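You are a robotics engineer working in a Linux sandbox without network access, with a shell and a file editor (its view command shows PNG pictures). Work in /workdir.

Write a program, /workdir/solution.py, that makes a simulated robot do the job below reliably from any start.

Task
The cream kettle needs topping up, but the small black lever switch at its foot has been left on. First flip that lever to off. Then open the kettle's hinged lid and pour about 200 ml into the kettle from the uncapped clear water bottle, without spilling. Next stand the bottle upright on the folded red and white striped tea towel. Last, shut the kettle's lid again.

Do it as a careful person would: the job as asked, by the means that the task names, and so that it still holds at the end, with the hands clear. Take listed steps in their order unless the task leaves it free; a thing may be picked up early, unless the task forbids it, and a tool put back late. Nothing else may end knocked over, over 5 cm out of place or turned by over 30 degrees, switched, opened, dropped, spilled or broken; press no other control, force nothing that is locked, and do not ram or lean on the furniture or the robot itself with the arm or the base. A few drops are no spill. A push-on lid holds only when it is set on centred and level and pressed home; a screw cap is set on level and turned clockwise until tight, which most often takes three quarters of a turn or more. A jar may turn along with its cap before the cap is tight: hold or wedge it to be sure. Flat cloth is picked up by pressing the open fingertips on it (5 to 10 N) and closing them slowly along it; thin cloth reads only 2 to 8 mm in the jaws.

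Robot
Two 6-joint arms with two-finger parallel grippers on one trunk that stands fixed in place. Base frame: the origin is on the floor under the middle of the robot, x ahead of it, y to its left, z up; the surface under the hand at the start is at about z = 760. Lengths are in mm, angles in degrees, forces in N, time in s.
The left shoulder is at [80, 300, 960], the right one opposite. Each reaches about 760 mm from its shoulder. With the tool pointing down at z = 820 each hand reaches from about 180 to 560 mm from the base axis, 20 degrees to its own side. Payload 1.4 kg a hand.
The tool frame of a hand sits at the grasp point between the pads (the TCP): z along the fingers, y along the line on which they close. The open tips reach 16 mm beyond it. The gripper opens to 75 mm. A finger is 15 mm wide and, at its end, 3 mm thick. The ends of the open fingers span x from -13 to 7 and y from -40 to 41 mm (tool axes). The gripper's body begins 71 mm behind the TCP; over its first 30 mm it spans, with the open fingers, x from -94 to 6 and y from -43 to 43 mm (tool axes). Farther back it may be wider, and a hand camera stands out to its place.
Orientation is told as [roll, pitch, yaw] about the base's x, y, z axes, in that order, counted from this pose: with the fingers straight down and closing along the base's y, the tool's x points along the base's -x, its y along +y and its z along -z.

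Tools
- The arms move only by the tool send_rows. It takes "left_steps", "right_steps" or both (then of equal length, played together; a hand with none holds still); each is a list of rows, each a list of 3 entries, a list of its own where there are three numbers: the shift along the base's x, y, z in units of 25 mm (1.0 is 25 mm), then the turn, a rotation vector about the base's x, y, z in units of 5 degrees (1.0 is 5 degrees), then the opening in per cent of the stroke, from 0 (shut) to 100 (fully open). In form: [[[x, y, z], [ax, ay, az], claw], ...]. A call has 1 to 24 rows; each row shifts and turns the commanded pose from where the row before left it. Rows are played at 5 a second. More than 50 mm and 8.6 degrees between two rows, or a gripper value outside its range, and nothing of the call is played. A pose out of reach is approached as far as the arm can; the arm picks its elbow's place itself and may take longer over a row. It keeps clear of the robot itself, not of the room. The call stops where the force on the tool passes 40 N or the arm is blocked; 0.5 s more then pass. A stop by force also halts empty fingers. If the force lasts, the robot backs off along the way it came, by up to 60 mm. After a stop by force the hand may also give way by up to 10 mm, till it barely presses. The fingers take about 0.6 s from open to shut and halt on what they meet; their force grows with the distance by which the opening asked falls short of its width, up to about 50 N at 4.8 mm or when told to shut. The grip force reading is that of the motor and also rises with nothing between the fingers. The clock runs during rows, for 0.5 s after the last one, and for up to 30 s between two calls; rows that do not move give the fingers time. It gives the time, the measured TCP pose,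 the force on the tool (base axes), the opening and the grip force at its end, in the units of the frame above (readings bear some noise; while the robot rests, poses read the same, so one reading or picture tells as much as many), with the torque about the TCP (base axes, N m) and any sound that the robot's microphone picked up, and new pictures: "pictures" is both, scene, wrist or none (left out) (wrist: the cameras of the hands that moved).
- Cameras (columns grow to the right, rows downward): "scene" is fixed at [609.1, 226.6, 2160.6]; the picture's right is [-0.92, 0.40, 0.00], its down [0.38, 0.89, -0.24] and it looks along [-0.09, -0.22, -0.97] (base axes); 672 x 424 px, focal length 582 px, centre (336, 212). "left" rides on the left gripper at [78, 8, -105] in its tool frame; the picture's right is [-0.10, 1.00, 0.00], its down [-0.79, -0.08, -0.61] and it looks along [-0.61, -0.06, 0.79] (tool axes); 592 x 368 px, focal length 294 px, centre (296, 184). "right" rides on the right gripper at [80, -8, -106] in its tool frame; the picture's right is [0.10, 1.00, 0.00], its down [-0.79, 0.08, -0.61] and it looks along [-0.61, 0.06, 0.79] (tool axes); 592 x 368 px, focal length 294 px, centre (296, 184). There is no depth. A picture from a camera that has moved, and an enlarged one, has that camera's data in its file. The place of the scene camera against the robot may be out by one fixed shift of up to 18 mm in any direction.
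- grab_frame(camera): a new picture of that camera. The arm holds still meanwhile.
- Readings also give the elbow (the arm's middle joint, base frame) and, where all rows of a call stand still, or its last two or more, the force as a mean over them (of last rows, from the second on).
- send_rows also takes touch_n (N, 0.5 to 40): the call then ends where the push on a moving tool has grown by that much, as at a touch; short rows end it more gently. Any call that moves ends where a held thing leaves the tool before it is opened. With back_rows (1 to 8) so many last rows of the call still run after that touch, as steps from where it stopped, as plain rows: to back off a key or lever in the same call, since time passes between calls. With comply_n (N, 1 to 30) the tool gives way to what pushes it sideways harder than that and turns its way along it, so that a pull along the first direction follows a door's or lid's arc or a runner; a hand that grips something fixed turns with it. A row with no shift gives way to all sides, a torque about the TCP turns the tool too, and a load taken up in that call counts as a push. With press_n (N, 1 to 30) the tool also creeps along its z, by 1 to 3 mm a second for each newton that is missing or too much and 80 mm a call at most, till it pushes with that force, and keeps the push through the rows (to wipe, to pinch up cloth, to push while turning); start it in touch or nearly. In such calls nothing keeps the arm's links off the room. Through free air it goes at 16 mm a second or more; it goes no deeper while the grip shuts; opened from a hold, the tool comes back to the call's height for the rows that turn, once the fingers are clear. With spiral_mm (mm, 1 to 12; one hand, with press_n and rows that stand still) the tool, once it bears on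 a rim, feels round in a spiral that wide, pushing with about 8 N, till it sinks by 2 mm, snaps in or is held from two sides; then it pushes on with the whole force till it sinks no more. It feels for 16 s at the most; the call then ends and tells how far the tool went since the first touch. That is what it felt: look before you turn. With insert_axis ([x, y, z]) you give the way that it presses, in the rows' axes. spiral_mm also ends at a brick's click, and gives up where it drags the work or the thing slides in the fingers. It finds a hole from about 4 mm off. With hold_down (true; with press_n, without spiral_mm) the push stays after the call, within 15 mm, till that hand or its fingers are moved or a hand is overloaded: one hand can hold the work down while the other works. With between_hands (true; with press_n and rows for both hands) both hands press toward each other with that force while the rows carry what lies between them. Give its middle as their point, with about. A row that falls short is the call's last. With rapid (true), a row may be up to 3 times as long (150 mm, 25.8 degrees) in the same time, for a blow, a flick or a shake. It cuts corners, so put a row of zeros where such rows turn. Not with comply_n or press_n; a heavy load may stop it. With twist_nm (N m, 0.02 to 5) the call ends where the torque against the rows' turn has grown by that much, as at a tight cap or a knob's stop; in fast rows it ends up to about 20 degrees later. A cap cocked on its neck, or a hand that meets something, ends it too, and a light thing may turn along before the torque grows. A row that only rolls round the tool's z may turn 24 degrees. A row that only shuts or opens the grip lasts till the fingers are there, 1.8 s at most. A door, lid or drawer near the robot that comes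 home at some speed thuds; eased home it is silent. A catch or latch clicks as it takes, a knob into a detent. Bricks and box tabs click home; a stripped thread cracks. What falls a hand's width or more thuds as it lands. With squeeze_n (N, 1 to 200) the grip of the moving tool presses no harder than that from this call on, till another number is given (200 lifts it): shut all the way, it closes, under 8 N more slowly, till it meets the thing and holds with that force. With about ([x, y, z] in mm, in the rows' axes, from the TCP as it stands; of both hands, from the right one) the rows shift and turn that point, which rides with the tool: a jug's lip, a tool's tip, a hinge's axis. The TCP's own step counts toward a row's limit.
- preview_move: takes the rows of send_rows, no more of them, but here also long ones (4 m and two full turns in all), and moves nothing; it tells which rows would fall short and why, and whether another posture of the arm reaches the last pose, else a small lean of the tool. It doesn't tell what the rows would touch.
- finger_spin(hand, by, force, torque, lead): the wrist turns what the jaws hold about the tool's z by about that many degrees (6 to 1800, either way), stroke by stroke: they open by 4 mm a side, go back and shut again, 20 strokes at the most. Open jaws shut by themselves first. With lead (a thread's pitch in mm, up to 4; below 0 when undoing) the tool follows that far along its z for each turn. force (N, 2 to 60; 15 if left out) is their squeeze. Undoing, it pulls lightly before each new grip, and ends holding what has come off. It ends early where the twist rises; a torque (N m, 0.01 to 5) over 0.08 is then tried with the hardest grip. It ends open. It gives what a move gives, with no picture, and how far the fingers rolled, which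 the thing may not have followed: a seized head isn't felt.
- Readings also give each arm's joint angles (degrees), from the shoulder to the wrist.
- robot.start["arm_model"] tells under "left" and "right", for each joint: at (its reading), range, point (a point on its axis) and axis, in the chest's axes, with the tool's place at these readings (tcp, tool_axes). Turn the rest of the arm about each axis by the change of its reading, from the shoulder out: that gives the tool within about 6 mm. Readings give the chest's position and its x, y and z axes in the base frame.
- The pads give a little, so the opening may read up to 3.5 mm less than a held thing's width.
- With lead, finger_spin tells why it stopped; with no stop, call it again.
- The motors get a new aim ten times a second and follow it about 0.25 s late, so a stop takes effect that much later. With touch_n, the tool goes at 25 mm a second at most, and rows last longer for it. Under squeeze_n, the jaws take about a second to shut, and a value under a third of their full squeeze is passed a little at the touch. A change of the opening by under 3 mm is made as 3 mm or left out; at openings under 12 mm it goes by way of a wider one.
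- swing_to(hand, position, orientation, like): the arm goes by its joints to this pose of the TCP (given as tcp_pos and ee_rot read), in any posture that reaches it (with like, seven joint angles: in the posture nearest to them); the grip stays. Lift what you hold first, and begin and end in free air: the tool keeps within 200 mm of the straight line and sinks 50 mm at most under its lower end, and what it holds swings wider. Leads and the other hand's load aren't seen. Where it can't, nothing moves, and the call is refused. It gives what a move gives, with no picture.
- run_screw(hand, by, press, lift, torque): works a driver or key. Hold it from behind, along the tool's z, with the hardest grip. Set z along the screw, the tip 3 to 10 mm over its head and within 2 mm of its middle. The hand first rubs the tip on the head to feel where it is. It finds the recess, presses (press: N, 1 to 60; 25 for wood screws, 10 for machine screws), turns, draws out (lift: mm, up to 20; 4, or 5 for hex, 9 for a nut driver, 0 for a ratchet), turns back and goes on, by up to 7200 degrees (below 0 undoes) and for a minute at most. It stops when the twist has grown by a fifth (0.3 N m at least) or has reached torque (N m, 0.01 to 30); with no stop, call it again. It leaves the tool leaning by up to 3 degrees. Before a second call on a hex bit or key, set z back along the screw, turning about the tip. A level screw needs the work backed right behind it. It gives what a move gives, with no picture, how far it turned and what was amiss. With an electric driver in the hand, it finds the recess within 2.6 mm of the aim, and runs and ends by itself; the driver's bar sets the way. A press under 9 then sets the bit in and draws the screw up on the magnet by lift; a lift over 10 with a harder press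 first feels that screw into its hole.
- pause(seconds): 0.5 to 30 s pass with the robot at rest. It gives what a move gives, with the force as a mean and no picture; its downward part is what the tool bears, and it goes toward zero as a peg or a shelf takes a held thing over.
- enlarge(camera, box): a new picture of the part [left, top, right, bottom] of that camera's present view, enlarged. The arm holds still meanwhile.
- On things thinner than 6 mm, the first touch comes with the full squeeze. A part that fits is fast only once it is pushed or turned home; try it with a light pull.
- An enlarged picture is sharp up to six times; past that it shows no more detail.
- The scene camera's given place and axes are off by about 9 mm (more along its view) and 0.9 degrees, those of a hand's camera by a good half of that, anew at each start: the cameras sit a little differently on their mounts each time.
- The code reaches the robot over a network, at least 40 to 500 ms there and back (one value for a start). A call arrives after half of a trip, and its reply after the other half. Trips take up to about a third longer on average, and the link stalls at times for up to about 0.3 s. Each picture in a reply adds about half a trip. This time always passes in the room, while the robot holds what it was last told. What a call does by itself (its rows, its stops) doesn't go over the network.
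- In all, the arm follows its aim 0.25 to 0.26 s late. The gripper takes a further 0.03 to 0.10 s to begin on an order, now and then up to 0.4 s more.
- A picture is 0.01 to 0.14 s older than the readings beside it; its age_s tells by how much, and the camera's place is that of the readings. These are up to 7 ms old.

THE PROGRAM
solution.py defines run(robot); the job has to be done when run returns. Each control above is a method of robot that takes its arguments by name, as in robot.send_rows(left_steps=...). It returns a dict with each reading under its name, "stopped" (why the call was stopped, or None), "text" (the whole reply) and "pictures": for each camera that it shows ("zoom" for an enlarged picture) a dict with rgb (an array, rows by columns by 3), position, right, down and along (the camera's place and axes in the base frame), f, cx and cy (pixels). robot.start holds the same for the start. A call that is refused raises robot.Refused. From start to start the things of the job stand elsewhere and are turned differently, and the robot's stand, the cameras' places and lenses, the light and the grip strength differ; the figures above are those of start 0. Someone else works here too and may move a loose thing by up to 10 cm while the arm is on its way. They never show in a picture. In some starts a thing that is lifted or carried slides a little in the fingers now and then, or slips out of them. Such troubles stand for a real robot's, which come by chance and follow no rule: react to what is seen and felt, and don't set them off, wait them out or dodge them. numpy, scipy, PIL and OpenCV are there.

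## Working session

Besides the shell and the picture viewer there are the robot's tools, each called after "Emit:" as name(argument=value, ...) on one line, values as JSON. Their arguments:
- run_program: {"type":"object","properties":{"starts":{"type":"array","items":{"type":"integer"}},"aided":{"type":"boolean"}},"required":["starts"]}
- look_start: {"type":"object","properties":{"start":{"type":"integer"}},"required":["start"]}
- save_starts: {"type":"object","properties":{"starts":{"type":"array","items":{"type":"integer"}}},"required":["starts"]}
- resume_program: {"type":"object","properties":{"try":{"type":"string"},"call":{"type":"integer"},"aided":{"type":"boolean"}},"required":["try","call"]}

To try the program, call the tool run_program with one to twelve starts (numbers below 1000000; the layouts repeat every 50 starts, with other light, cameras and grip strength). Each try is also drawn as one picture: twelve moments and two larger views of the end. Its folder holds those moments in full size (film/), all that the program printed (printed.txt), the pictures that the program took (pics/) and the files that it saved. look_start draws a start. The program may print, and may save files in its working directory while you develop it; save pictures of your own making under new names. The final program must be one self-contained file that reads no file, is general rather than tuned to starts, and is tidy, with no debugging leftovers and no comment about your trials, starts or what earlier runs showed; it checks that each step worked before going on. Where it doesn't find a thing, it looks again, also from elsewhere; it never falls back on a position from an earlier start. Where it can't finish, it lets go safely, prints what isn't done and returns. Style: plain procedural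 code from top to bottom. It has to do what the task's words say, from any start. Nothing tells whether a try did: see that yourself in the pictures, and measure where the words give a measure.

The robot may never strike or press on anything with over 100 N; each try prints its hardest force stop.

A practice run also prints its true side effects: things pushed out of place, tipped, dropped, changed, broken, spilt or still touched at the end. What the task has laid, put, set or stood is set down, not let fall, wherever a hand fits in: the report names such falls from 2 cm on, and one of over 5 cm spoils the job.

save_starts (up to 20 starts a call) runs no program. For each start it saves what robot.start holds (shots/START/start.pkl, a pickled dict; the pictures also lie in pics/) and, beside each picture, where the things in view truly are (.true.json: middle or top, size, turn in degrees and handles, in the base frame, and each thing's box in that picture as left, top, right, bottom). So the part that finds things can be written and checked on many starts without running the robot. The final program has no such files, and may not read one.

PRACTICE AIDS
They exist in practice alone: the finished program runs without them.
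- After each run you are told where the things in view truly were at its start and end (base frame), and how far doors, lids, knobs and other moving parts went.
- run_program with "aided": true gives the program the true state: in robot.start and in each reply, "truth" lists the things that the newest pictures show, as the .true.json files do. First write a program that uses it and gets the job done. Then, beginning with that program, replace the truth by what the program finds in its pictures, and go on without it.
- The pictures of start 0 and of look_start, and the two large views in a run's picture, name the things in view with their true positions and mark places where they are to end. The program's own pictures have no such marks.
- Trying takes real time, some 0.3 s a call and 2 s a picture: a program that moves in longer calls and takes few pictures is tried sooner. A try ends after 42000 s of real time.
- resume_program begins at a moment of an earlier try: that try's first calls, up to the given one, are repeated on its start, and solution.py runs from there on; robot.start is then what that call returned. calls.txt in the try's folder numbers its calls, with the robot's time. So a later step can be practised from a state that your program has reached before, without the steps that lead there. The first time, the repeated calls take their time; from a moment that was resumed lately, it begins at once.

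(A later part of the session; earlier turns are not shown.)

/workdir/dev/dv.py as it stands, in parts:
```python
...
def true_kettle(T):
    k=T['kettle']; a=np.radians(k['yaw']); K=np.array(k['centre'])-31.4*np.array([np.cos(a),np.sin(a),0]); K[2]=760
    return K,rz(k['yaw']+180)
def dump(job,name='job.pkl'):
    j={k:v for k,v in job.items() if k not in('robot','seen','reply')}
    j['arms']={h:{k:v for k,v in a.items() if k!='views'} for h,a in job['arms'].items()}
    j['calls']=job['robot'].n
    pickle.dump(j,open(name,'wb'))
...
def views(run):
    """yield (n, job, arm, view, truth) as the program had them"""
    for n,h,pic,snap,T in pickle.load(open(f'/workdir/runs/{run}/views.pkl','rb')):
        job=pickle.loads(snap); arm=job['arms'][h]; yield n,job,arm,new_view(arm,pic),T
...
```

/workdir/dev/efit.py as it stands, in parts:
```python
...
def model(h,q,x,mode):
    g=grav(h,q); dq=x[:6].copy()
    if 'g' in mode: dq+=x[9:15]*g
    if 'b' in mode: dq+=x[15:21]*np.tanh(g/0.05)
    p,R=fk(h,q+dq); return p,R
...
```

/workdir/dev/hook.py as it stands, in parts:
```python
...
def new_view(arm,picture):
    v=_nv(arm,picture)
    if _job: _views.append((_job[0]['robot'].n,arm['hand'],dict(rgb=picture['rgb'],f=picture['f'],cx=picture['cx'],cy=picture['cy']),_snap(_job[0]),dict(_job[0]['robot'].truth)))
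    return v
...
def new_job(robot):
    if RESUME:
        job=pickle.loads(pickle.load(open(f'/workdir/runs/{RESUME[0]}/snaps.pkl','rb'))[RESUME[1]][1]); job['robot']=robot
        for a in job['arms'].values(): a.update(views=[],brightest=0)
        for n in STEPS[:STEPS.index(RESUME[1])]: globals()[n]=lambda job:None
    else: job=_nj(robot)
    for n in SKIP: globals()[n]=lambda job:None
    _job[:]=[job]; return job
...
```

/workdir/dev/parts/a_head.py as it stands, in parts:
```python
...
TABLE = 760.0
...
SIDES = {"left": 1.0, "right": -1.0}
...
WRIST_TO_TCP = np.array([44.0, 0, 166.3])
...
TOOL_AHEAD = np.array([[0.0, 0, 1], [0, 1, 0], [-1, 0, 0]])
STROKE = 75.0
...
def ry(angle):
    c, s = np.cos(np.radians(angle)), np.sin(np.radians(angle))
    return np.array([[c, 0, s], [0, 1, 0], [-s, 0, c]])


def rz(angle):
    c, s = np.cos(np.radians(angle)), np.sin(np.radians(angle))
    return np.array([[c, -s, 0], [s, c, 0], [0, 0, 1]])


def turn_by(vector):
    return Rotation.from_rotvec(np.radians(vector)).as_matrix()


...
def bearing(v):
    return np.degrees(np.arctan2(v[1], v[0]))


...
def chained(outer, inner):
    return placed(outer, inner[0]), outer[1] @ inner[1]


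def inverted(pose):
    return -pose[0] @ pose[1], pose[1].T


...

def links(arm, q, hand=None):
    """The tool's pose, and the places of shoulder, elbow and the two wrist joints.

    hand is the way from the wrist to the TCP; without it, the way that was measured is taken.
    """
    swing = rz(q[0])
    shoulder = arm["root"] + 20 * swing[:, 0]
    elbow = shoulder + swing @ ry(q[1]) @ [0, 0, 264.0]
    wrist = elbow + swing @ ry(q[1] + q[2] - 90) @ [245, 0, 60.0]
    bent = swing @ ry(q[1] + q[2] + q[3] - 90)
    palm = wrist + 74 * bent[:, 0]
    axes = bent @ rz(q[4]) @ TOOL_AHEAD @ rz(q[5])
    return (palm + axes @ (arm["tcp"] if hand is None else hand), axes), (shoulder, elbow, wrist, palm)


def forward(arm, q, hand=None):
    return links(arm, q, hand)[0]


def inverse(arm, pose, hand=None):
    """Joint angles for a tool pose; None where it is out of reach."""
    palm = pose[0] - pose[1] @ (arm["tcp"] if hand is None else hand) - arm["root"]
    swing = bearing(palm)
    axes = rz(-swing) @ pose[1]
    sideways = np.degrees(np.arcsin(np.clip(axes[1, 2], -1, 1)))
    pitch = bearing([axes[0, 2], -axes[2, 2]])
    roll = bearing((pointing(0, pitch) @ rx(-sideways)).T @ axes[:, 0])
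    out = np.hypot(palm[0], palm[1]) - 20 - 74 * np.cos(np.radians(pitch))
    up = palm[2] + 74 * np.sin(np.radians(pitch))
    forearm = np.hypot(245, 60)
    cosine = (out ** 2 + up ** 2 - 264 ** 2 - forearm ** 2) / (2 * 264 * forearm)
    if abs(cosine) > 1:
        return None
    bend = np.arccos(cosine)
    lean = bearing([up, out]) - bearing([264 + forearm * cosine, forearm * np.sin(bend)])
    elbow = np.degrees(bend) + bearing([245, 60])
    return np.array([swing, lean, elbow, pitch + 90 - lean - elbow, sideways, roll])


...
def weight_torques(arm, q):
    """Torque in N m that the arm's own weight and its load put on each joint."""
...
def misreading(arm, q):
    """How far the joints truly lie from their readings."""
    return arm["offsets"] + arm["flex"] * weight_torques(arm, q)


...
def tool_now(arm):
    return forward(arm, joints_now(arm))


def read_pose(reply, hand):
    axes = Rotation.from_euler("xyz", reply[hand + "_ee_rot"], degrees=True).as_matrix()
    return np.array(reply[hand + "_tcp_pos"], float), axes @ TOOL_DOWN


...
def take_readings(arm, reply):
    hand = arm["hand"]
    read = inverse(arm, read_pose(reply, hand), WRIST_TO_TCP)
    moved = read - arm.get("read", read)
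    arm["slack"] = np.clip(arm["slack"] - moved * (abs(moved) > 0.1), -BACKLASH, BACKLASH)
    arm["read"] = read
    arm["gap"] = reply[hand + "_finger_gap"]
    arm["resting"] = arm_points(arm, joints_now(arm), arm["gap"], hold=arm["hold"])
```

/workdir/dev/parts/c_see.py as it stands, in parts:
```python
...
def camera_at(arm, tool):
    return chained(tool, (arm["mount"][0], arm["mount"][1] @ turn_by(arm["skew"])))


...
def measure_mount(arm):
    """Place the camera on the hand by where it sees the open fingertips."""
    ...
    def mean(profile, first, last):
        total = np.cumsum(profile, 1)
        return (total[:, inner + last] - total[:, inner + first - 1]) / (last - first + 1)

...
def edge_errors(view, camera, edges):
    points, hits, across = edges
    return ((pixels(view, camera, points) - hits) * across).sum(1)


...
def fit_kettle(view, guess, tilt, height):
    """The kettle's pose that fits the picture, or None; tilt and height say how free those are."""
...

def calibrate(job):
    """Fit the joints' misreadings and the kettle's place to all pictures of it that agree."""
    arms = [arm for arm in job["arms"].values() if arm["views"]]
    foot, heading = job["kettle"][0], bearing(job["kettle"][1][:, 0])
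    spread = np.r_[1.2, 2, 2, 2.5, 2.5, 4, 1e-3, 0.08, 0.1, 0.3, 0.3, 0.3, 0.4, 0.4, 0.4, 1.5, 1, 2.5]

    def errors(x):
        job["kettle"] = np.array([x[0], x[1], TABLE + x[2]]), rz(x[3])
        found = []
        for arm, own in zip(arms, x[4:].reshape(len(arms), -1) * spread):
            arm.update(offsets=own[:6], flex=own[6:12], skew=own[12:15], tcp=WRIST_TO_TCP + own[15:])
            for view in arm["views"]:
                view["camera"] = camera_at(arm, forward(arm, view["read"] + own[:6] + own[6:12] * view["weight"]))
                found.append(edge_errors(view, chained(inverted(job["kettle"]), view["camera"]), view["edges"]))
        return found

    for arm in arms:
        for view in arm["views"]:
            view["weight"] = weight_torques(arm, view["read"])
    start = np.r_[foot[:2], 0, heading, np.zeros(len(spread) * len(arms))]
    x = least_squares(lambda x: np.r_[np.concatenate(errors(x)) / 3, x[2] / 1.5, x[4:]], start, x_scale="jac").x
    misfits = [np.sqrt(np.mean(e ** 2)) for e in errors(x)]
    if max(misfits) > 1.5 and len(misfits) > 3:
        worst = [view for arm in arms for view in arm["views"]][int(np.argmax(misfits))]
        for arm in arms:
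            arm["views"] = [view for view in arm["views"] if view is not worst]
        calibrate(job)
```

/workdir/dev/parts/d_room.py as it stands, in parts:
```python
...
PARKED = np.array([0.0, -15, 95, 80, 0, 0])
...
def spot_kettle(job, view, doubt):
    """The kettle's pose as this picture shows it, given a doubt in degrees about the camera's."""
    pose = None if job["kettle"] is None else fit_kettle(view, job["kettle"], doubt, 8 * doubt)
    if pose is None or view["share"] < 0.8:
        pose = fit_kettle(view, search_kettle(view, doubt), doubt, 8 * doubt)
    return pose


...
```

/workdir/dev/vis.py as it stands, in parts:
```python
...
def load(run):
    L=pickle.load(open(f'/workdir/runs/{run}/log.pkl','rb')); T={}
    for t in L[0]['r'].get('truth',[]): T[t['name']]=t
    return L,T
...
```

```bash
cd /workdir/dev; python3 - <<'E'
import pickle,numpy as np
np.set_printoptions(precision=1,suppress=True,linewidth=200)
for s in (0,12,13,19,9):
    st=pickle.load(open(f'/workdir/shots/{s}/start.pkl','rb'))
    print(s,[(k,v) for k,v in st.items() if 'chest' in k], st['left_tcp_pos'],st['right_tcp_pos'])
    if s in(0,12): print(st['arm_model']['left'])
E
cat > t25.py <<'E'
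from dv import *
run=sys.argv[1]; last=int(sys.argv[2])
V={'left':[],'right':[]}
job0=pickle.loads(pickle.load(open(f'/workdir/runs/{run}/snaps.pkl','rb'))['switch_off'][1])
for n,job,arm,v,T in views(run):
    if n<=last and v['f']<330:
        a=job0['arms'][arm['hand']]; a2=dict(a,read=arm['read'],slack=arm['slack']); v['camera']=camera_at(a2,tool_now(a2))
        p=fit_kettle(v,job0['kettle'],1,8)
        if p is not None and v['share']>.75:
            v['n']=n; v['q']=arm['read']; v['sl']=arm['slack']; v['way']=arm['way']; V[arm['hand']].append({k:x for k,x in v.items() if k in('n','q','sl','way','edges','f','centre')})
        TT=T
pickle.dump((V,job0,true_kettle(TT)),open(f'/workdir/dev/cv_{run}.pkl','wb'))
E
python3 t25.py 022_start12 186
cat > t26.py <<'E'
from dv import *
V,job0,KT=pickle.load(open(f'/workdir/dev/cv_{sys.argv[1]}.pkl','rb'))
G=dict(off=[1.2,2,2,2.5,2.5,4],flex=[1e-3,.08,.1,.3,.3,.3],skew=[.4]*3,tcp=[1.5,1,2.5],back=[.3]*6,gain=[.02]*6,root=[15]*3,tilt=[1,1],link=[5,5,5,5],sin=[1]*6,cos=[1]*6)
def fk(arm,q,o):
    swing=rz(q[0]); L=o['link']
    sh=(20+L[0])*swing[:,0]; el=sh+swing@ry(q[1])@[0,0,264+L[1]]; wr=el+swing@ry(q[1]+q[2]-90)@[245+L[2],0,60.]
    bent=swing@ry(q[1]+q[2]+q[3]-90); palm=wr+(74+L[3])*bent[:,0]; ax=bent@rz(q[4])@TOOL_AHEAD@rz(q[5])
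    B=turn_by([*o['tilt'],0]); return arm['root']+o['root']+B@(palm+ax@(WRIST_TO_TCP+o['tcp'])),B@ax
for h,vs in V.items():
    arm=job0['arms'][h]; print(h)
    for v in vs: v['w']=weight_torques(arm,v['q'])
    for ex in [x.split('+') for x in sys.argv[2:]]:
        names=['off','flex','skew','tcp']+[e for e in ex if e!='none']
        def own(x):
            o={k:np.zeros(len(s)) for k,s in G.items()}; i=1
            for k in names: o[k]=x[i:i+len(G[k])]*G[k]; i+=len(G[k])
            return o
        def err(x):
            o=own(x); arm['skew']=o['skew']; K=(KT[0],KT[1]@rz(x[0]*.3)); out=[]
            for v in vs:
                q=v['q']+v['sl']+o['off']+o['flex']*v['w']-o['back']*v['way']+o['gain']*(v['q']-PARKED)+o['sin']*np.sin(np.radians(v['q']))+o['cos']*np.cos(np.radians(v['q']))
                out.append(edge_errors(v,chained(inverted(K),camera_at(arm,fk(arm,q,o))),v['edges']))
            return out
        n=1+sum(len(G[k]) for k in names)
        r=least_squares(lambda x:np.r_[np.concatenate(err(x))/3,x],np.zeros(n)); o=own(r.x)
        print('  %-12s rms %.3f cost %.1f'%('+'.join(ex),np.sqrt(np.mean(np.concatenate(err(r.x))**2)),2*r.cost),' '.join(f"{k} {np.round(o[k],2 if k in('flex','back','gain') else 1).tolist()}" for k in names if k not in('skew',)))
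E
python3 t26.py 022_start12 none back gain root tilt link sin+cos back+root back+gain
```

```text
0 [('chest position', [0.2, -0.1, 959.8]), ('chest axes', [[1.0, 0.0, 0.0], [0.0, 1.0, 0.0], [0.0, 0.0, 1.0]])] [396.9, 299.2, 885.2] [396.2, -297.6, 883.9]
{'at': [0.32, 26.62, 0.0, 93.39, 59.85, 90.29, -0.34], 'range': [[-148.0, 173.0], [-88.0, 118.0], [0.0, 0.0], [2.0, 175.0], [-88.0, 88.0], [2.0, 178.0], [-118.0, 118.0]], 'point': [[60.0, 300.0, -40.9], [80.0, 299.9, 0.0], [80.0, 299.9, 0.0], [198.3, 299.2, 236.0], [440.5, 297.8, 165.4], [480.1, 297.6, 91.5], [440.7, 298.0, 56.1]], 'axis': [[0.0, 0.0, -1.0], [0.0056, 1.0, 0.0], [0.0, 0.0, 0.0], [0.0056, 1.0, 0.0], [0.0056, 1.0, 0.0], [1.0, -0.0056, 0.0023], [-0.0023, -0.0051, 1.0]], 'slides': [False, False, False, False, False, False, False], 'tcp': [397.0, 299.2, -75.0], 'tool_axes': [[-0.9999, 0.0115, -0.0023], [0.0115, 0.9999, 0.0051], [0.0023, 0.0051, -1.0]]}
12 [('chest position', [0.0, -0.0, 960.0]), ('chest axes', [[1.0, 0.0, 0.0], [0.0, 1.0, 0.0], [0.0, 0.0, 1.0]])] [308.3, 299.8, 885.3] [395.4, -299.1, 884.1]
{'at': [0.3, 7.86, 0.0, 118.15, 53.29, 90.3, -0.24], 'range': [[-148.0, 173.0], [-88.0, 118.0], [0.0, 0.0], [2.0, 175.0], [-88.0, 88.0], [2.0, 178.0], [-118.0, 118.0]], 'point': [[60.0, 300.0, -40.9], [80.0, 299.9, 0.0], [80.0, 299.9, 0.0], [116.1, 299.7, 261.5], [349.6, 298.5, 166.0], [390.0, 298.3, 92.5], [350.9, 298.7, 56.7]], 'axis': [[0.0, 0.0, -1.0], [0.0053, 1.0, 0.0], [0.0, 0.0, 0.0], [0.0053, 1.0, 0.0], [0.0053, 1.0, 0.0], [0.9999, -0.0053, 0.0122], [-0.0123, -0.0052, 0.9999]], 'slides': [False, False, False, False, False, False, False], 'tcp': [308.5, 299.7, -74.8], 'tool_axes': [[-0.9999, 0.0094, -0.0122], [0.0094, 0.9999, 0.0053], [0.0123, 0.0052, -0.9999]]}
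13 [('chest position', [-0.1, 0.1, 960.2]), ('chest axes', [[1.0, 0.0, 0.0], [0.0, 1.0, 0.0], [0.0, 0.0, 1.0]])] [399.8, 303.4, 886.4] [398.5, -299.3, 885.5]
19 [('chest position', [0.0, 0.1, 959.9]), ('chest axes', [[1.0, 0.0, 0.0], [0.0, 1.0, 0.0], [0.0, 0.0, 1.0]])] [397.7, 299.5, 885.1] [392.9, -297.2, 884.2]
9 [('chest position', [0.0, 0.1, 960.0]), ('chest axes', [[1.0, 0.0, 0.0], [0.0, 1.0, 0.0], [0.0, 0.0, 1.0]])] [396.4, 301.1, 886.0] [399.1, -300.1, 884.6]
left
  none         rms 1.494 cost 412.6 off [0.9, 1.5, -1.9, 3.0, -0.9, -1.6] flex [-0.0, -0.02, 0.05, 0.59, 0.52, 0.2] tcp [-2.4, 0.1, 3.1]
  back         rms 1.205 cost 278.1 off [0.9, 1.9, -2.1, 3.7, -0.8, -1.5] flex [-0.0, -0.04, 0.04, 0.09, 0.72, -0.09] tcp [-0.9, -0.5, 2.4] back [0.05, -0.01, -0.02, 0.22, 0.0, 0.56]
  gain         rms 1.193 cost 270.5 off [0.6, 0.7, -1.8, 3.5, -0.7, -1.4] flex [-0.0, 0.11, 0.01, 0.28, 0.47, -0.11] tcp [-2.3, -0.2, 4.8] gain [-0.01, -0.02, 0.0, -0.01, -0.01, -0.01]
  root         rms 1.042 cost 194.8 off [-0.6, -0.6, -0.0, 3.6, -1.1, -1.4] flex [-0.0, 0.08, 0.04, 0.29, 0.6, 0.08] tcp [-1.2, -0.3, -1.9] root [20.4, 9.7, -0.9]
  tilt         rms 1.355 cost 345.7 off [1.0, 3.5, -2.1, 3.0, -1.2, -1.7] flex [0.0, -0.03, 0.05, 0.54, 0.66, 0.27] tcp [-2.1, 0.6, 1.5] tilt [0.2, -1.8]
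  link         rms 1.217 cost 293.7 off [1.0, -2.4, 0.8, 3.5, -1.0, -1.7] flex [0.0, 0.13, 0.01, 0.6, 0.48, 0.11] tcp [-2.1, -0.6, 3.5] link [5.2, 2.2, 4.8, 3.2]
  sin+cos      rms 1.101 cost 240.8 off [1.5, -0.0, -1.9, 3.5, -0.9, -1.7] flex [-0.0, 0.04, 0.04, 0.39, 0.59, -0.09] tcp [-2.1, -0.4, 3.6] sin [0.0, -0.3, -0.3, -0.0, -0.4, -0.2] cos [-0.8, 1.3, -0.2, 0.2, 0.2, 0.4]
  back+root    rms 0.936 cost 162.7 off [-0.7, 0.1, -0.0, 3.7, -1.0, -1.6] flex [-0.0, 0.04, -0.03, 0.1, 0.83, -0.04] tcp [-0.4, -0.8, -0.6] back [-0.02, 0.04, 0.04, 0.16, -0.01, 0.29] root [18.6, 11.1, 1.5]
  back+gain    rms 1.137 cost 244.6 off [0.6, 1.3, -1.5, 3.4, -0.6, -1.4] flex [0.0, 0.04, -0.03, 0.15, 0.42, -0.11] tcp [-1.1, -0.4, 4.1] back [0.01, -0.02, -0.0, 0.17, -0.03, 0.34] gain [-0.01, -0.01, -0.0, -0.01, -0.01, -0.0]
right
  none         rms 1.044 cost 207.6 off [1.7, -1.6, 1.2, -2.5, -2.7, -3.7] flex [0.0, 0.09, -0.02, -0.03, 0.28, -0.03] tcp [0.6, 0.5, -4.2]
  back         rms 0.953 cost 177.1 off [1.7, -1.8, 1.4, -2.5, -2.8, -3.8] flex [0.0, 0.1, -0.02, 0.02, 0.1, -0.05] tcp [1.6, 0.4, -3.2] back [-0.03, -0.01, 0.0, -0.04, 0.12, 0.04]
  gain         rms 0.770 cost 123.5 off [1.3, -1.8, 2.1, -3.0, -2.7, -4.0] flex [0.0, 0.03, -0.07, 0.11, 0.12, 0.05] tcp [0.6, 0.9, -2.8] gain [0.01, 0.01, -0.01, -0.0, 0.0, 0.01]
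  root         rms 0.782 cost 116.1 off [0.5, -0.6, -0.3, -2.6, -2.9, -4.0] flex [0.0, 0.04, 0.01, 0.29, 0.25, -0.07] tcp [-0.3, 0.8, -1.5] root [-14.8, 8.7, -2.2]
  tilt         rms 1.041 cost 206.7 off [1.7, -1.6, 1.2, -2.5, -2.7, -3.7] flex [0.0, 0.09, -0.02, -0.02, 0.28, -0.04] tcp [0.6, 0.4, -4.3] tilt [-0.2, -0.1]
  link         rms 0.778 cost 131.3 off [1.7, 1.1, 0.0, -3.0, -2.7, -3.9] flex [-0.0, 0.0, -0.05, -0.07, 0.21, -0.04] tcp [-0.3, 0.8, -5.4] link [3.5, -2.9, -6.9, -5.1]
  sin+cos      rms 0.730 cost 115.2 off [2.0, -1.7, 1.4, -2.3, -2.9, -3.5] flex [0.0, 0.05, 0.07, 0.15, 0.03, 0.06] tcp [0.6, 0.9, -2.5] sin [0.3, 0.3, 0.2, -0.4, -0.1, 0.1] cos [-0.6, -0.4, 0.4, -0.7, 0.1, -0.6]
  back+root    rms 0.713 cost 100.2 off [0.5, -0.2, -0.8, -2.9, -3.1, -4.1] flex [0.0, 0.04, 0.1, 0.43, 0.15, -0.06] tcp [-0.2, 0.8, -0.3] back [0.03, -0.12, -0.08, -0.05, 0.12, -0.1] root [-15.9, 9.1, 0.9]
  back+gain    rms 0.761 cost 120.9 off [1.4, -1.8, 2.1, -3.0, -2.7, -4.0] flex [0.0, 0.04, -0.06, 0.11, 0.08, 0.06] tcp [0.8, 1.0, -2.8] back [-0.0, -0.0, -0.01, 0.03, 0.03, 0.04] gain [0.01, 0.0, -0.01, -0.0, 0.0, 0.01]
```

```bash
cd /workdir/dev; for r in ../runs/00[5-9]* ../runs/01[01]*; do python3 - $r <<'E'
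import pickle,sys,collections,os
f=sys.argv[1]+'/log.pkl'
if os.path.exists(f):
    L=pickle.load(open(f,'rb'))
    try: print(sys.argv[1],collections.Counter((n,tuple(r.get('pictures',{}))) for n,k,r in L))
    except Exception as e: print(sys.argv[1],type(L[0]),len(L))
else: print(sys.argv[1],os.listdir(sys.argv[1]))
E
done
```

```text
../runs/005_start0 ['film', 'calls.txt', 'solution.py', 'printed.txt', 'pics', 'film.png']
../runs/006_start0 <class 'dict'> 16
../runs/007_start10 <class 'dict'> 11
../runs/007_start20 <class 'dict'> 11
../runs/007_start28 <class 'dict'> 11
../runs/008_start0 <class 'dict'> 35
../runs/008_start13 <class 'dict'> 40
../runs/008_start19 <class 'dict'> 36
../runs/008_start9 <class 'dict'> 38
../runs/009_start0 Counter({('send_rows', ()): 57, ('grab_frame', ('left',)): 8, ('grab_frame', ('right',)): 8, ('start', ('scene', 'right', 'left')): 1})
../runs/010_start0 Counter({('send_rows', ()): 26, ('grab_frame', ('right',)): 17, ('enlarge', ('zoom',)): 4, ('start', ()): 1, ('pause', ()): 1})
../runs/011_start0 Counter({('send_rows', ()): 83, ('grab_frame', ('left',)): 30, ('grab_frame', ('right',)): 30, ('start', ('scene', 'right', 'left')): 1})
../runs/011_start9 Counter({('send_rows', ()): 92, ('grab_frame', ('left',)): 30, ('grab_frame', ('right',)): 30, ('start', ('scene', 'right', 'left')): 1})
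```

```bash
cd /workdir/dev; python3 - <<'E'
import pickle
L=pickle.load(open('../runs/008_start13/log.pkl','rb'))
for r in L[:6]: print([k for k in r if 'finger' not in k and 'ft' not in k][:30], list(r.get('pictures',{})))
print(sum('left' in r.get('pictures',{}) for r in L),sum('right' in r.get('pictures',{}) for r in L))
E
cat > t27.py <<'E'
from dv import *
run=sys.argv[1]
L=pickle.load(open(f'/workdir/runs/{run}/log.pkl','rb'))
L=[x if isinstance(x,dict) else x[2] for x in L]
class R: start=L[0]
job=new_job(R); T={}; V={'left':[],'right':[]}; raw=[]
for n,r in enumerate(L):
    for t in r.get('truth',[]): T[t['name']]=t
    if 'left_tcp_pos' in r:
        for a in job['arms'].values():
            old=a['read']; take_readings(a,r); a['way']=np.clip(a['way']+(a['read']-old)/.2*(abs(a['read']-old)>.1),-1,1)
    for h,p in r.get('pictures',{}).items():
        if h in SIDES and n:
            arm=job['arms'][h]; arm['brightest']=np.maximum(arm['brightest'],p['rgb'].max(2)); arm['lens']=dict(f=p['f'],centre=np.array([p['cx'],p['cy']],float))
            raw.append((n,h,p,arm['read'].copy(),arm['slack'].copy(),arm['way'].copy()))
KT=true_kettle(T); job['kettle']=KT
for a in job['arms'].values():
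    a['q0']=inverse(a,read_pose(L[0],a['hand']),WRIST_TO_TCP); measure_mount(a)
for rep in range(2):
    for n,h,p,q,sl,way in raw:
        arm=job['arms'][h]; arm['read'],arm['slack']=q,sl; v=new_view(arm,p)
        if rep==0:
            if len(arm['views'])<7 and spot_kettle(job,v,5) is not None and v['share']>.75: arm['views'].append(v); calibrate(job)
        elif fit_kettle(v,job['kettle'],1.5,10) is not None and v['share']>.75:
            V[h].append(dict(n=n,q=q,sl=sl,way=way,edges=v['edges'],f=v['f'],centre=v['centre']))
for a in job['arms'].values(): a['views']=[]
del job['robot']
print(run,[len(v) for v in V.values()],job['kettle'][0]-KT[0])
pickle.dump((V,job,KT),open(f'/workdir/dev/cv_{run}.pkl','wb'))
E
(for r in 011_start0 008_start13 008_start9; do python3 t27.py $r; done) & (for r in 011_start9 008_start19 008_start0; do python3 t27.py $r; done); wait
```

```text
['tag', 'r', 'state', 'cmd'] []
['tag', 'r', 'state', 'cmd'] []
['tag', 'r', 'state', 'cmd'] []
['tag', 'r', 'state', 'cmd'] []
['tag', 'r', 'state', 'cmd'] []
['tag', 'r', 'state', 'cmd'] []
0 0
011_start0 [30, 27] [ 6.2 -5.5 -0.9]
011_start9 [23, 27] [-2.9 -2.9  0.3]Traceback (most recent call last):
  File "/workdir/dev/t27.py", line 6, in <module>
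    job=new_job(R); T={}; V={'left':[],'right':[]}; raw=[]
  File "/workdir/dev/parts/h_run.py", line 6, in new_job
    job = dict(robot=robot, arms={hand: new_arm(robot, hand) for hand in SIDES},
                                        ~~~~~~~^^^^^^^^^^^^^
  File "/workdir/dev/parts/a_head.py", line 244, in new_arm
    tool = read_pose(robot.start, hand)
  File "/workdir/dev/parts/a_head.py", line 234, in read_pose
    axes = Rotation.from_euler("xyz", reply[hand + "_ee_rot"], degrees=True).as_matrix()
                                      ~~~~~^^^^^^^^^^^^^^^^^^
KeyError: 'left_ee_rot'
Traceback (most recent call last):
  File "/workdir/dev/t27.py", line 6, in <module>
    job=new_job(R); T={}; V={'left':[],'right':[]}; raw=[]
  File "/workdir/dev/parts/h_run.py", line 6, in new_job
    job = dict(robot=robot, arms={hand: new_arm(robot, hand) for hand in SIDES},
                                        ~~~~~~~^^^^^^^^^^^^^
  File "/workdir/dev/parts/a_head.py", line 244, in new_arm
    tool = read_pose(robot.start, hand)
  File "/workdir/dev/parts/a_head.py", line 234, in read_pose
    axes = Rotation.from_euler("xyz", reply[hand + "_ee_rot"], degrees=True).as_matrix()
                                      ~~~~~^^^^^^^^^^^^^^^^^^
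KeyError: 'left_ee_rot'
Traceback (most recent call last):
  File "/workdir/dev/t27.py", line 6, in <module>
    job=new_job(R); T={}; V={'left':[],'right':[]}; raw=[]
  File "/workdir/dev/parts/h_run.py", line 6, in new_job
    job = dict(robot=robot, arms={hand: new_arm(robot, hand) for hand in SIDES},
                                        ~~~~~~~^^^^^^^^^^^^^
  File "/workdir/dev/parts/a_head.py", line 244, in new_arm
    tool = read_pose(robot.start, hand)
  File "/workdir/dev/parts/a_head.py", line 234, in read_pose
    axes = Rotation.from_euler("xyz", reply[hand + "_ee_rot"], degrees=True).as_matrix()
                                      ~~~~~^^^^^^^^^^^^^^^^^^
KeyError: 'left_ee_rot'
Traceback (most recent call last):
  File "/workdir/dev/t27.py", line 6, in <module>
    job=new_job(R); T={}; V={'left':[],'right':[]}; raw=[]
  File "/workdir/dev/parts/h_run.py", line 6, in new_job
    job = dict(robot=robot, arms={hand: new_arm(robot, hand) for hand in SIDES},
                                        ~~~~~~~^^^^^^^^^^^^^
  File "/workdir/dev/parts/a_head.py", line 244, in new_arm
    tool = read_pose(robot.start, hand)
  File "/workdir/dev/parts/a_head.py", line 234, in read_pose
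    axes = Rotation.from_euler("xyz", reply[hand + "_ee_rot"], degrees=True).as_matrix()
                                      ~~~~~^^^^^^^^^^^^^^^^^^
KeyError: 'left_ee_rot'
```

```bash
cd /workdir/dev; sed -i "s/^L=\[x if isinstance(x,dict) else x\[2\] for x in L\]/L=[x['r'] if isinstance(x,dict) else x[2] for x in L]/" t27.py
(for r in 008_start13 008_start9; do python3 t27.py $r 2>&1 | tail -3; done) & (for r in 008_start19 008_start0; do python3 t27.py $r 2>&1 | tail -3; done); wait
python3 - <<'E'
import re
s=open('/workdir/dev/t26.py').read()
s=s.replace("    B=turn_by([*o['tilt'],0]); return arm['root']+o['root']+B@(palm+ax@(WRIST_TO_TCP+o['tcp'])),B@ax","    B=turn_by([*o['tilt'],0]); return arm['root']+o['root']+B@(palm+ax@(WRIST_TO_TCP+o['tcp'])),B@ax")
s=s.replace("' '.join(f\"{k}","'startTCPerr',fk(arm,q0+o['off']+o['flex']*weight_torques(arm,q0),o)[0]-forward(arm,q0,WRIST_TO_TCP)[0],' '.join(f\"{k}")
s=s.replace("    for v in vs: v['w']","    st=pickle.load(open('/workdir/shots/%s/start.pkl'%sys.argv[1].split('start')[1],'rb')); q0=inverse(arm,read_pose(st,h),WRIST_TO_TCP)\n    for v in vs: v['w']")
s=s.replace("if k not in('skew',)","if k not in('skew','tcp','flex')")
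open('/workdir/dev/t26.py','w').write(s)
E
for r in 022_start12 011_start0 011_start9 008_start13 008_start19; do echo $r; python3 t26.py $r none root gain; done
```

```text
008_start13 [10, 0] [-7.1  4.1  1.3]
008_start19 [8, 4] [ 3.1 16.3  1.7]
008_start9 [13, 4] [-5.4 -2.9  2.4]
008_start0 [8, 5] [-2.6 -2.2  1.1]
022_start12
left
  none         rms 1.494 cost 412.6 startTCPerr [-2.3  0.4 -0.9] off [0.9, 1.5, -1.9, 3.0, -0.9, -1.6]
  root         rms 1.042 cost 194.8 startTCPerr [6.2 2.8 4.2] off [-0.6, -0.6, -0.0, 3.6, -1.1, -1.4] root [20.4, 9.7, -0.9]
  gain         rms 1.193 cost 270.5 startTCPerr [-4.2 -0.5 -1.5] off [0.6, 0.7, -1.8, 3.5, -0.7, -1.4] gain [-0.01, -0.02, 0.0, -0.01, -0.01, -0.01]
right
  none         rms 1.044 cost 207.6 startTCPerr [ 5.  -0.1  3.2] off [1.7, -1.6, 1.2, -2.5, -2.7, -3.7]
  root         rms 0.782 cost 116.1 startTCPerr [-1.4  1.  -0.1] off [0.5, -0.6, -0.3, -2.6, -2.9, -4.0] root [-14.8, 8.7, -2.2]
  gain         rms 0.770 cost 123.5 startTCPerr [ 4.3 -2.   3.1] off [1.3, -1.8, 2.1, -3.0, -2.7, -4.0] gain [0.01, 0.01, -0.01, -0.0, 0.0, 0.01]
011_start0
left
  none         rms 0.647 cost 190.6 startTCPerr [-4.3 -4.3  2.1] off [0.8, -0.9, 0.5, 0.4, -1.4, -6.8]
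  root         rms 0.619 cost 170.5 startTCPerr [0.5 1.3 0.3] off [0.2, 0.3, -0.3, 0.2, -1.4, -7.0] root [0.3, 9.5, 2.3]
  gain         rms 0.613 cost 172.1 startTCPerr [-4.9 -4.1 -0.1] off [1.0, -0.9, 1.4, -0.2, -1.4, -6.9] gain [0.0, -0.0, -0.0, -0.0, 0.0, -0.0]
right
  none         rms 0.709 cost 176.2 startTCPerr [ 2.7 -0.7  4. ] off [1.0, -0.9, -0.0, -0.7, -2.2, -0.2]
  root         rms 0.652 cost 142.7 startTCPerr [-1.1  1.9  2.8] off [0.2, 0.8, -0.5, -1.0, -2.2, -0.2] root [-7.3, 7.2, 6.7]
  gain         rms 0.668 cost 156.5 startTCPerr [ 2.  -0.9  1.8] off [0.9, -0.8, 0.6, -1.0, -2.1, -0.1] gain [0.0, -0.01, -0.0, -0.0, 0.0, 0.0]
011_start9
left
  none         rms 0.667 cost 150.7 startTCPerr [1.3 0.5 0.2] off [0.1, 0.3, -0.8, -0.1, -0.8, 3.6]
  root         rms 0.652 cost 144.8 startTCPerr [2.1 1.8 0.3] off [0.1, 1.0, -1.1, -0.2, -0.8, 3.6] root [-0.9, 1.7, 3.2]
  gain         rms 0.648 cost 143.3 startTCPerr [ 0.6  1.3 -1.1] off [0.3, 0.1, -0.6, -0.0, -0.8, 3.5] gain [0.0, -0.01, 0.0, -0.0, 0.0, -0.0]
right
  none         rms 0.719 cost 186.1 startTCPerr [-4.8 -0.6 -3.2] off [-1.5, 1.1, -0.7, 2.5, 2.2, 2.1]
  root         rms 0.718 cost 180.3 startTCPerr [-2.6 -1.1 -2.1] off [-1.1, 0.5, -0.4, 2.6, 2.2, 2.2] root [4.5, -3.3, -1.6]
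  gain         rms 0.690 cost 171.1 startTCPerr [-5.6 -1.  -6.8] off [-1.6, 1.3, -0.2, 2.3, 2.2, 2.0] gain [0.0, -0.02, -0.0, -0.0, 0.0, 0.0]
008_start13
left
  none         rms 1.235 cost 224.2 startTCPerr [-12.6  12.9  -0.9] off [0.4, 1.5, -1.0, 3.4, 2.2, 1.3]
  root         rms 0.823 cost 110.7 startTCPerr [ 1.5  2.1 -2.4] off [-0.4, -1.5, -0.8, 4.3, 2.5, 0.4] root [18.8, -4.1, -13.5]
  gain         rms 0.845 cost 111.0 startTCPerr [-8.4  5.9 -9.3] off [-0.5, 1.4, -1.1, 2.2, 2.0, 0.6] gain [-0.03, -0.03, -0.02, -0.03, -0.02, 0.0]
right
008_start19
left
  none         rms 0.731 cost 70.5 startTCPerr [-4.9  6.4 -0. ] off [0.2, -0.9, 0.6, 0.5, 1.1, 1.9]
  root         rms 0.501 cost 37.3 startTCPerr [ 4.   2.3 -0.5] off [-0.5, -1.6, -0.4, 1.7, 1.5, 1.5] root [9.8, -0.4, -5.7]
  gain         rms 0.513 cost 36.9 startTCPerr [-0.7  3.3 -4.1] off [-0.3, 0.1, -0.1, -0.0, 1.2, 1.6] gain [-0.01, -0.01, -0.01, -0.01, -0.01, 0.0]
right
  none         rms 0.813 cost 40.9 startTCPerr [ 5.   1.6 -2.7] off [0.4, -2.5, 2.9, -4.4, 0.4, -2.0]
  root         rms 0.479 cost 14.8 startTCPerr [ 6.7 -2.3 -5.9] off [0.0, -1.1, -1.5, -2.1, 0.7, -2.4] root [-12.4, -2.4, -16.9]
  gain         rms 0.676 cost 26.7 startTCPerr [7.5 3.4 2.8] off [1.0, -2.3, 1.9, -3.7, -0.2, -2.0] gain [0.01, 0.01, -0.02, -0.0, -0.01, -0.01]Traceback (most recent call last):
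  File "/workdir/dev/t26.py", line 26, in <module>
    r=least_squares(lambda x:np.r_[np.concatenate(err(x))/3,x],np.zeros(n)); o=own(r.x)
    return func(*args, **kwargs)
    vector_fun = VectorFunction(
        fun_wrapped,
    ...<6 lines>...
        workers=workers
    )
    self._update_fun()
    ~~~~~~~~~~~~~~~~^^
    self.f = self.fun_wrapped(xp_copy(self.x))
             ~~~~~~~~~~~~~~~~^^^^^^^^^^^^^^^^^
    return np.atleast_1d(self.fun(x))
                         ~~~~~~~~^^^
    return self.f(x, *self.args, **self.kwargs)
           ~~~~~~^^^^^^^^^^^^^^^^^^^^^^^^^^^^^^
  File "/workdir/dev/t26.py", line 26, in <lambda>
    r=least_squares(lambda x:np.r_[np.concatenate(err(x))/3,x],np.zeros(n)); o=own(r.x)
                                   ~~~~~~~~~~~~~~^^^^^^^^
ValueError: need at least one array to concatenate
```

```bash
cd /workdir/dev; cat > t28.py <<'E'
from dv import *
HOME=np.array([0,26.7,93.4,59.9,0,0])
def go(run,prior,res,useflex,back=0):
    V,job0,KT=pickle.load(open(f'/workdir/dev/cv_{run}.pkl','rb'))
    spread=np.r_[prior, 1e-3,0.08,0.1,0.3,0.3,0.3, .4,.4,.4, 1.5,1,2.5, [res]*3, np.array([.3,.3,.3,1,1,1])*back]
    arms=[a for h,a in job0['arms'].items() if V[h]]
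    for a in arms:
        a['root0']=np.array([60,300*a['side'],960.]); a['wh']=weight_torques(a,HOME)
        for v in V[a['hand']]: v['w']=weight_torques(a,v['q'])
    def err(x):
        K=(KT[0]+x[:3],KT[1]@rz(x[3])); out=[]
        for a,o in zip(arms,x[4:].reshape(len(arms),-1)*spread):
            a.update(root=a['root0'],skew=o[12:15],tcp=WRIST_TO_TCP+o[15:18])
            if useflex>=0: a['root']=a['root0']+o[18:21]+forward(a,HOME)[0]-forward(a,HOME+o[:6]+useflex*o[6:12]*a['wh'])[0]
            else: a['root']=a['root0']+o[18:21]
            a['o']=o
            for v in V[a['hand']]:
                out.append(edge_errors(v,chained(inverted(K),camera_at(a,forward(a,v['q']+v['sl']+o[:6]+o[6:12]*v['w']-o[21:27]*v['way']))),v['edges']))
        return np.concatenate(out)
    r=least_squares(lambda x:np.r_[err(x)/3,x[2]/1.5,x[4:]],np.zeros(4+len(spread)*len(arms)),x_scale='jac'); e=err(r.x)
    print(' ',run[4:],'rms %.3f cost %.1f'%(np.sqrt(np.mean(e**2)),2*r.cost),'K',r.x[:4],*[f"| {a['o'][:6]} res {a['o'][18:21]} fl {a['o'][7:12]*10}" for a in arms],flush=True)
for run in ('022_start12','011_start0','011_start9','008_start13','008_start19'): go(run,*eval(sys.argv[1]))
E
export OMP_NUM_THREADS=1 OPENBLAS_NUM_THREADS=1
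(python3 t28.py "[.6,.8,.8,2.5,2.5,4],3,1" > o1; python3 t28.py "[.6,.8,.8,2.5,2.5,4],3,1,.15" >o3 )& (python3 t28.py "[.6,.8,.8,2.5,2.5,4],3,0" > o2;  python3 t28.py "[.6,.8,.8,2.5,2.5,4],15,-1" > o4); wait; tail o1 o2 o3 o4
```

```text
==> o1 <==
  start12 rms 0.920 cost 311.1 K [-1.3  0.5 -0.   0.5] | [-0.2 -0.6 -0.   3.6 -1.1 -1.4] res [1.4 1.  1.6] fl [0.7 0.4 2.8 5.9 0.9] | [ 0.8 -0.5 -0.3 -2.7 -2.9 -4. ] res [-1.4 -1.  -1.4] fl [ 0.4  0.1  2.9  2.4 -0.7]
  start0 rms 0.633 cost 314.1 K [ 1.1 -1.7 -0.4  0.1] | [ 0.2  0.2 -0.3  0.2 -1.4 -7. ] res [ 1.  -0.2  0.1] fl [0.2 0.3 2.5 2.5 0.5] | [ 0.2  0.6 -0.5 -1.  -2.2 -0.2] res [-1.   0.2  1.6] fl [0.2 0.3 1.1 3.4 0.6]
  start9 rms 0.689 cost 329.5 K [2.8 1.2 0.2 0.5] | [ 0.5  0.8 -0.9 -0.3 -0.8  3.6] res [-0.2  1.5 -1.4] fl [ 0.1  1.6 -2.1 -2.   0.7] | [-0.6  0.4 -0.3  2.6  2.2  2.3] res [ 0.2 -1.5  0.7] fl [-0.2 -0.   3.6  1.5 -0.8]
  start13 rms 0.844 cost 115.6 K [1.5 1.  1.3 0.7] | [-0.  -1.1 -0.6  4.2  2.5  0.3] res [-0.   0.  -5.2] fl [1.5 1.  4.8 4.6 0.6]
  start19 rms 0.517 cost 58.9 K [-3.1  1.3  0.8  0.3] | [-0.3 -1.2 -0.4  1.6  1.6  1.4] res [-0.9  1.6 -0.1] fl [1.1 0.6 3.7 2.  0.2] | [-0.1 -1.1 -0.7 -2.6  0.7 -2.4] res [ 0.9 -1.6 -3.2] fl [-0.3 -0.6  0.5  0.5  0. ]

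==> o2 <==
  start12 rms 0.920 cost 313.6 K [-2.4  0.6 -1.   0.5] | [-0.2 -0.6 -0.   3.6 -1.1 -1.4] res [1.6 1.  4.3] fl [0.7 0.3 2.8 5.7 0.9] | [ 0.8 -0.5 -0.4 -2.7 -2.9 -4. ] res [-1.6 -1.  -0.1] fl [ 0.4  0.1  2.8  2.3 -0.7]
  start0 rms 0.633 cost 315.0 K [ 0.1 -1.7 -0.9  0. ] | [ 0.2  0.2 -0.3  0.2 -1.4 -7. ] res [ 1.  -0.2  1.1] fl [0.2 0.3 2.5 2.5 0.5] | [ 0.2  0.7 -0.5 -1.  -2.2 -0.2] res [-1.   0.2  2.6] fl [0.2 0.3 1.1 3.3 0.6]
  start9 rms 0.689 cost 329.7 K [ 1.4  1.9 -0.1  0.7] | [ 0.7  0.8 -0.9 -0.3 -0.8  3.6] res [0.8 1.5 1. ] fl [ 0.1  1.5 -2.1 -2.1  0.7] | [-0.4  0.4 -0.3  2.6  2.2  2.3] res [-0.8 -1.5 -0.5] fl [-0.2 -0.   3.7  1.6 -0.8]
  start13 rms 0.837 cost 110.9 K [-2.6  1.  -0.   0.6] | [ 0.  -1.2 -0.6  4.2  2.5  0.3] res [-0.  -0.   0.1] fl [1.5 0.9 4.3 3.3 0.5]
  start19 rms 0.527 cost 60.6 K [-3.7  0.8  0.1  0.4] | [-0.2 -1.2 -0.2  1.6  1.5  1.4] res [-0.4  1.2  3.1] fl [1.  0.3 3.2 1.8 0.3] | [ 0.  -1.3 -0.7 -2.9  0.6 -2.4] res [ 0.4 -1.2 -3.4] fl [0.6 0.  0.7 0.7 0. ]

==> o3 <==
  start12 rms 0.842 cost 272.3 K [-0.6 -0.2 -0.4  0.5] | [-0.3 -0.1 -0.1  3.7 -1.  -1.6] res [1.1 1.3 2.3] fl [ 0.5 -0.1  1.1  7.9 -0.1] | [ 0.8 -0.4 -0.5 -2.7 -3.  -4. ] res [-1.1 -1.3 -0.9] fl [ 0.4  0.5  3.6  1.4 -0.6]
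  start0 rms 0.622 cost 303.8 K [ 1.1 -1.7 -0.4  0. ] | [ 0.2  0.2 -0.2  0.1 -1.4 -6.9] res [ 0.9 -0.4 -0.1] fl [0.2 0.3 2.5 1.9 0.4] | [ 0.1  0.6 -0.5 -1.  -2.1 -0.2] res [-0.9  0.4  1.8] fl [0.2 0.4 1.4 3.7 0.6]
  start9 rms 0.656 cost 302.7 K [2.6 1.1 0.3 0.5] | [ 0.5  0.9 -1.  -0.3 -0.8  3.6] res [-0.3  1.5 -1.4] fl [ 0.   1.6 -1.7 -1.7  0.9] | [-0.6  0.2 -0.5  2.8  2.3  2.2] res [ 0.3 -1.5  0.1] fl [-0.1  0.1  2.7  0.1 -0.8]
  start13 rms 0.702 cost 79.5 K [ 1.2 -1.2  0.7  0.6] | [-0.  -1.  -0.3  4.6  2.2  0.1] res [-0.   0.  -2.6] fl [0.4 0.3 4.5 1.1 0.7]
  start19 rms 0.484 cost 52.8 K [-2.1  1.6  1.   0.5] | [-0.2 -0.8 -0.5  1.7  1.6  1.4] res [-0.5  1.6 -0.8] fl [0.8 0.2 3.2 1.2 0. ] | [ 0.  -0.8 -0.5 -3.   0.7 -2.4] res [ 0.5 -1.6 -3.4] fl [-0.4 -0.5  0.3  0.7  0. ]

==> o4 <==
  start12 rms 0.919 cost 312.0 K [-2.6 -7.1  0.   0.3] | [-0.4 -0.6 -0.   3.5 -1.1 -1.4] res [16.5  0.5 -0.6] fl [0.7 0.4 2.9 5.9 0.9] | [ 0.7 -0.5 -0.3 -2.7 -2.9 -4. ] res [-16.5  -0.5  -1.9] fl [ 0.4  0.1  2.8  2.3 -0.7]
  start0 rms 0.633 cost 313.6 K [  3.  -10.2  -0.1  -0.1] | [ 0.1  0.2 -0.3  0.2 -1.4 -7. ] res [4.5 1.  2. ] fl [0.2 0.3 2.5 2.5 0.5] | [-0.   0.6 -0.5 -1.  -2.2 -0.2] res [-4.5 -1.   6.1] fl [0.2 0.3 1.1 3.5 0.6]
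  start9 rms 0.688 cost 329.0 K [-1.4  5.2 -0.   0.5] | [ 0.5  0.8 -0.9 -0.3 -0.8  3.6] res [-5.   2.4  2.8] fl [ 0.1  1.6 -2.1 -2.1  0.7] | [-0.6  0.4 -0.4  2.6  2.2  2.2] res [ 5.  -2.4 -1.9] fl [-0.2 -0.1  3.7  1.5 -0.8]
  start13 rms 0.837 cost 111.5 K [-15.5   8.4   0.1   0.6] | [ 0.  -1.2 -0.5  4.2  2.5  0.3] res [  0.    0.  -11.5] fl [1.5 0.9 4.4 3.4 0.5]
  start19 rms 0.510 cost 57.1 K [2.8 5.2 0.2 0.6] | [-0.1 -1.2 -0.3  1.6  1.5  1.5] res [ 9.3 -0.1 -4. ] fl [1.  0.6 3.7 2.  0.2] | [ 0.2 -1.  -0.7 -2.7  0.8 -2.5] res [ -9.3   0.1 -13.9] fl [ 0.2 -0.7  0.1 -0.  -0. ]
```

```bash
cd /workdir/dev; cp -r parts parts_ctx4
python3 - <<'E'
import re
def sub(f,a,b,n=1):
    p='/workdir/dev/parts/'+f; s=open(p).read(); assert a in s,(f,a); open(p,'w').write(s.replace(a,b) if n==0 else s.replace(a,b,n))
A='a_head.py'
sub(A,'''def links(arm, q, hand=None):
    """The tool's pose, and the places of shoulder, elbow and the two wrist joints.

    hand is the way from the wrist to the TCP; without it, the way that was measured is taken.
    """''','''def links(arm, q):
    """The tool's pose, and the places of shoulder, elbow and the two wrist joints."""''')
sub(A,'(arm["tcp"] if hand is None else hand)','arm["tcp"]',0)
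sub(A,'''def forward(arm, q, hand=None):
    return links(arm, q, hand)[0]''','''def forward(arm, q):
    return links(arm, q)[0]''')
sub(A,'def inverse(arm, pose, hand=None):','def inverse(arm, pose):')
sub(A,'''    tool = read_pose(robot.start, hand)
    picture = robot.start["pictures"][hand]
    arm = dict(hand=hand, side=SIDES[hand], root=np.array([60, 300 * SIDES[hand], 960.0]),
               tcp=WRIST_TO_TCP, aim=tool, sag=np.zeros(6), way=np.zeros(6), extra=np.zeros(6),
               opening=STROKE, load=0.0, hold=None,''','''    """An arm as it truly is; under "told" is the arm that readings and commands stand for."""
    tool = read_pose(robot.start, hand)
    picture = robot.start["pictures"][hand]
    told = dict(root=np.array([60, 300 * SIDES[hand], 960.0]), tcp=WRIST_TO_TCP)
    arm = dict(told, told=told, hand=hand, side=SIDES[hand], home=inverse(told, tool), aim=tool,
               sag=np.zeros(6), way=np.zeros(6), extra=np.zeros(6), opening=STROKE, load=0.0, hold=None,''')
sub(A,'inverse(arm, read_pose(reply, hand), WRIST_TO_TCP)','inverse(arm["told"], read_pose(reply, hand))')
for f in ('b_move.py','g_carry.py'):
    p='/workdir/dev/parts/'+f; s=open(p).read()
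    s=re.sub(r'(forward|inverse)\(arm, ([^()]*), WRIST_TO_TCP\)',r'\1(arm["told"], \2)',s); assert 'WRIST_TO' not in s; open(p,'w').write(s)
p='/workdir/dev/parts/c_see.py'; s=open(p).read(); i=s.index('def calibrate(job):')
s=s[:i]+'''def calibrate(job, arm):
    """Fit the joints' misreadings and the kettle's place to those of the arm's pictures that agree.

    Whatever the joints misread, the TCP's place is read nearly right where the arm starts from.
    """
    usual, spread = np.array([(0, 0.5), (0, 0.8), (0, 0.8), (0, 2.5), (0, 2.5), (0, 4),
                              (0, 0.01), (0.04, 0.06), (0.04, 0.08), (0.25, 0.2), (0.25, 0.2), (0, 0.1),
                              (0, 0.4), (0, 0.4), (0, 0.4), (0, 1.5), (0, 1), (0, 2.5), (0, 2), (0, 2), (0, 2)]).T
    told, views = arm["told"], arm["views"]
    weights = [weight_torques(arm, view["read"]) for view in views]

    def errors(x):
        job["kettle"] = np.array([x[0], x[1], TABLE + x[2]]), rz(x[3])
        offsets, flex, skew, longer, aside = np.split(usual + spread * x[4:], [6, 12, 15, 18])
        arm.update(offsets=offsets, flex=flex, skew=skew, tcp=told["tcp"] + longer)
        astray = forward(told, arm["home"] + misreading(arm, arm["home"]))[0] - forward(told, arm["home"])[0]
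        arm["root"] = told["root"] - astray + aside
        cameras = [camera_at(arm, forward(arm, view["read"] + offsets + flex * weight))
                   for view, weight in zip(views, weights)]
        return [edge_errors(view, chained(inverted(job["kettle"]), camera), view["edges"])
                for view, camera in zip(views, cameras)]

    start = np.r_[job["kettle"][0][:2], 0, bearing(job["kettle"][1][:, 0]), np.zeros(len(spread))]
    x = least_squares(lambda x: np.r_[np.concatenate(errors(x)) / 3, x[2] / 1.5, x[4:]], start, x_scale="jac").x
    misfits = [np.sqrt(np.mean(e ** 2)) for e in errors(x)]
    if max(misfits) > 2.2 and len(views) > 3:
        del views[int(np.argmax(misfits))]
        calibrate(job, arm)
'''
open(p,'w').write(s)
E
cat > t29.py <<'E'
from dv import *
for run in ('022_start12','011_start0','011_start9','008_start13','008_start19'):
    V,job0,KT=pickle.load(open(f'/workdir/dev/cv_{run}.pkl','rb'))
    class R: start=pickle.load(open('/workdir/shots/%s/start.pkl'%run.split('start')[1],'rb'))
    for h,vs in V.items():
      if not vs: continue
      out=[]
      for home in (0,1):
        for n in (1,3,6,12,40):
            job=new_job(R); arm=job['arms'][h]; arm['mount']=job0['arms'][h]['mount']; job['kettle']=KT
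            if home: 
                if n<40: continue
                arm['home']=np.array([0,26.7,93.4,59.9,0,0])
            arm['views']=[dict(v,read=v['q']+v['sl']) for v in vs[:n]]; calibrate(job,arm); out.append(f"{len(arm['views'])}:{job['kettle'][0]-KT[0]}")
      print(run[4:],h,*out)
E
python3 t29.py
```

```text
start12 left 1:[ 9.7 -4.8 -0.1] 3:[ 2.5 -1.3  0. ] 6:[-1.  -0.9  0.2] 11:[-0.6 -0.  -0.5] 15:[-0.6  0.2 -0.6] 15:[-0.5  0.2 -0.5]
start12 right 1:[ 12.4 -26.8  -0.2] 3:[ 4.  -6.1  0.9] 6:[ 4.6 -1.1  1. ] 12:[ 4.4 -1.7  0.6] 16:[ 4.  -2.2  0.4] 16:[ 4.  -2.1  0.4]
start0 left 1:[-7.  -2.5  0.3] 3:[-1.2 -4.3  0.4] 6:[-2.3 -4.1  0.1] 12:[-2.6 -3.  -0.1] 30:[-1.7 -2.6 -0.1] 30:[-1.8 -2.6 -0.2]
start0 right 1:[ 1.5  4.3 -0. ] 3:[ 1.9 -0.7  0. ] 6:[ 2.  -2.4  0.2] 12:[ 2.4 -3.8 -0.9] 27:[ 2.5 -2.8 -0.7] 27:[ 2.5 -2.7 -0.7]
start9 left 1:[ 7.7 12.6  0.1] 3:[-3.1 -3.   0. ] 6:[-1.1 -2.9  0.2] 12:[-0.2 -1.4  0.2] 23:[-0.8 -2.1  0.5] 23:[-0.8 -2.1  0.4]
start9 right 1:[ 3.9 -1.5 -0. ] 3:[-0.6  0.  -0.5] 6:[ 0.   2.5 -0.1] 12:[-0.6  3.6 -0.2] 27:[ 0.3  4.7 -0.2] 27:[ 0.3  4.8 -0.2]
start13 left 1:[ -4.8 -13.4  -0.1] 3:[11.9  6.1 -0.2] 6:[13.5  0.5  0.5] 10:[2.2 0.8 2.1] 10:[2.2 0.8 2.1] 10:[2.  0.7 2. ]
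start19 left 1:[ 6.1 -3.2 -0.1] 3:[ 0.7 -4.  -0. ] 6:[ 0.8 -2.1  0.1] 8:[-0.3  0.3  0.1] 8:[-0.3  0.3  0.1] 8:[-0.3  0.3  0.2]
start19 right 1:[-21.   -4.1   0.2] 3:[-3.5 -1.8  1.2] 4:[-4.6  2.4  1.1] 4:[-4.6  2.4  1.1] 4:[-4.6  2.4  1.1] 4:[-4.6  2.4  1. ]
```

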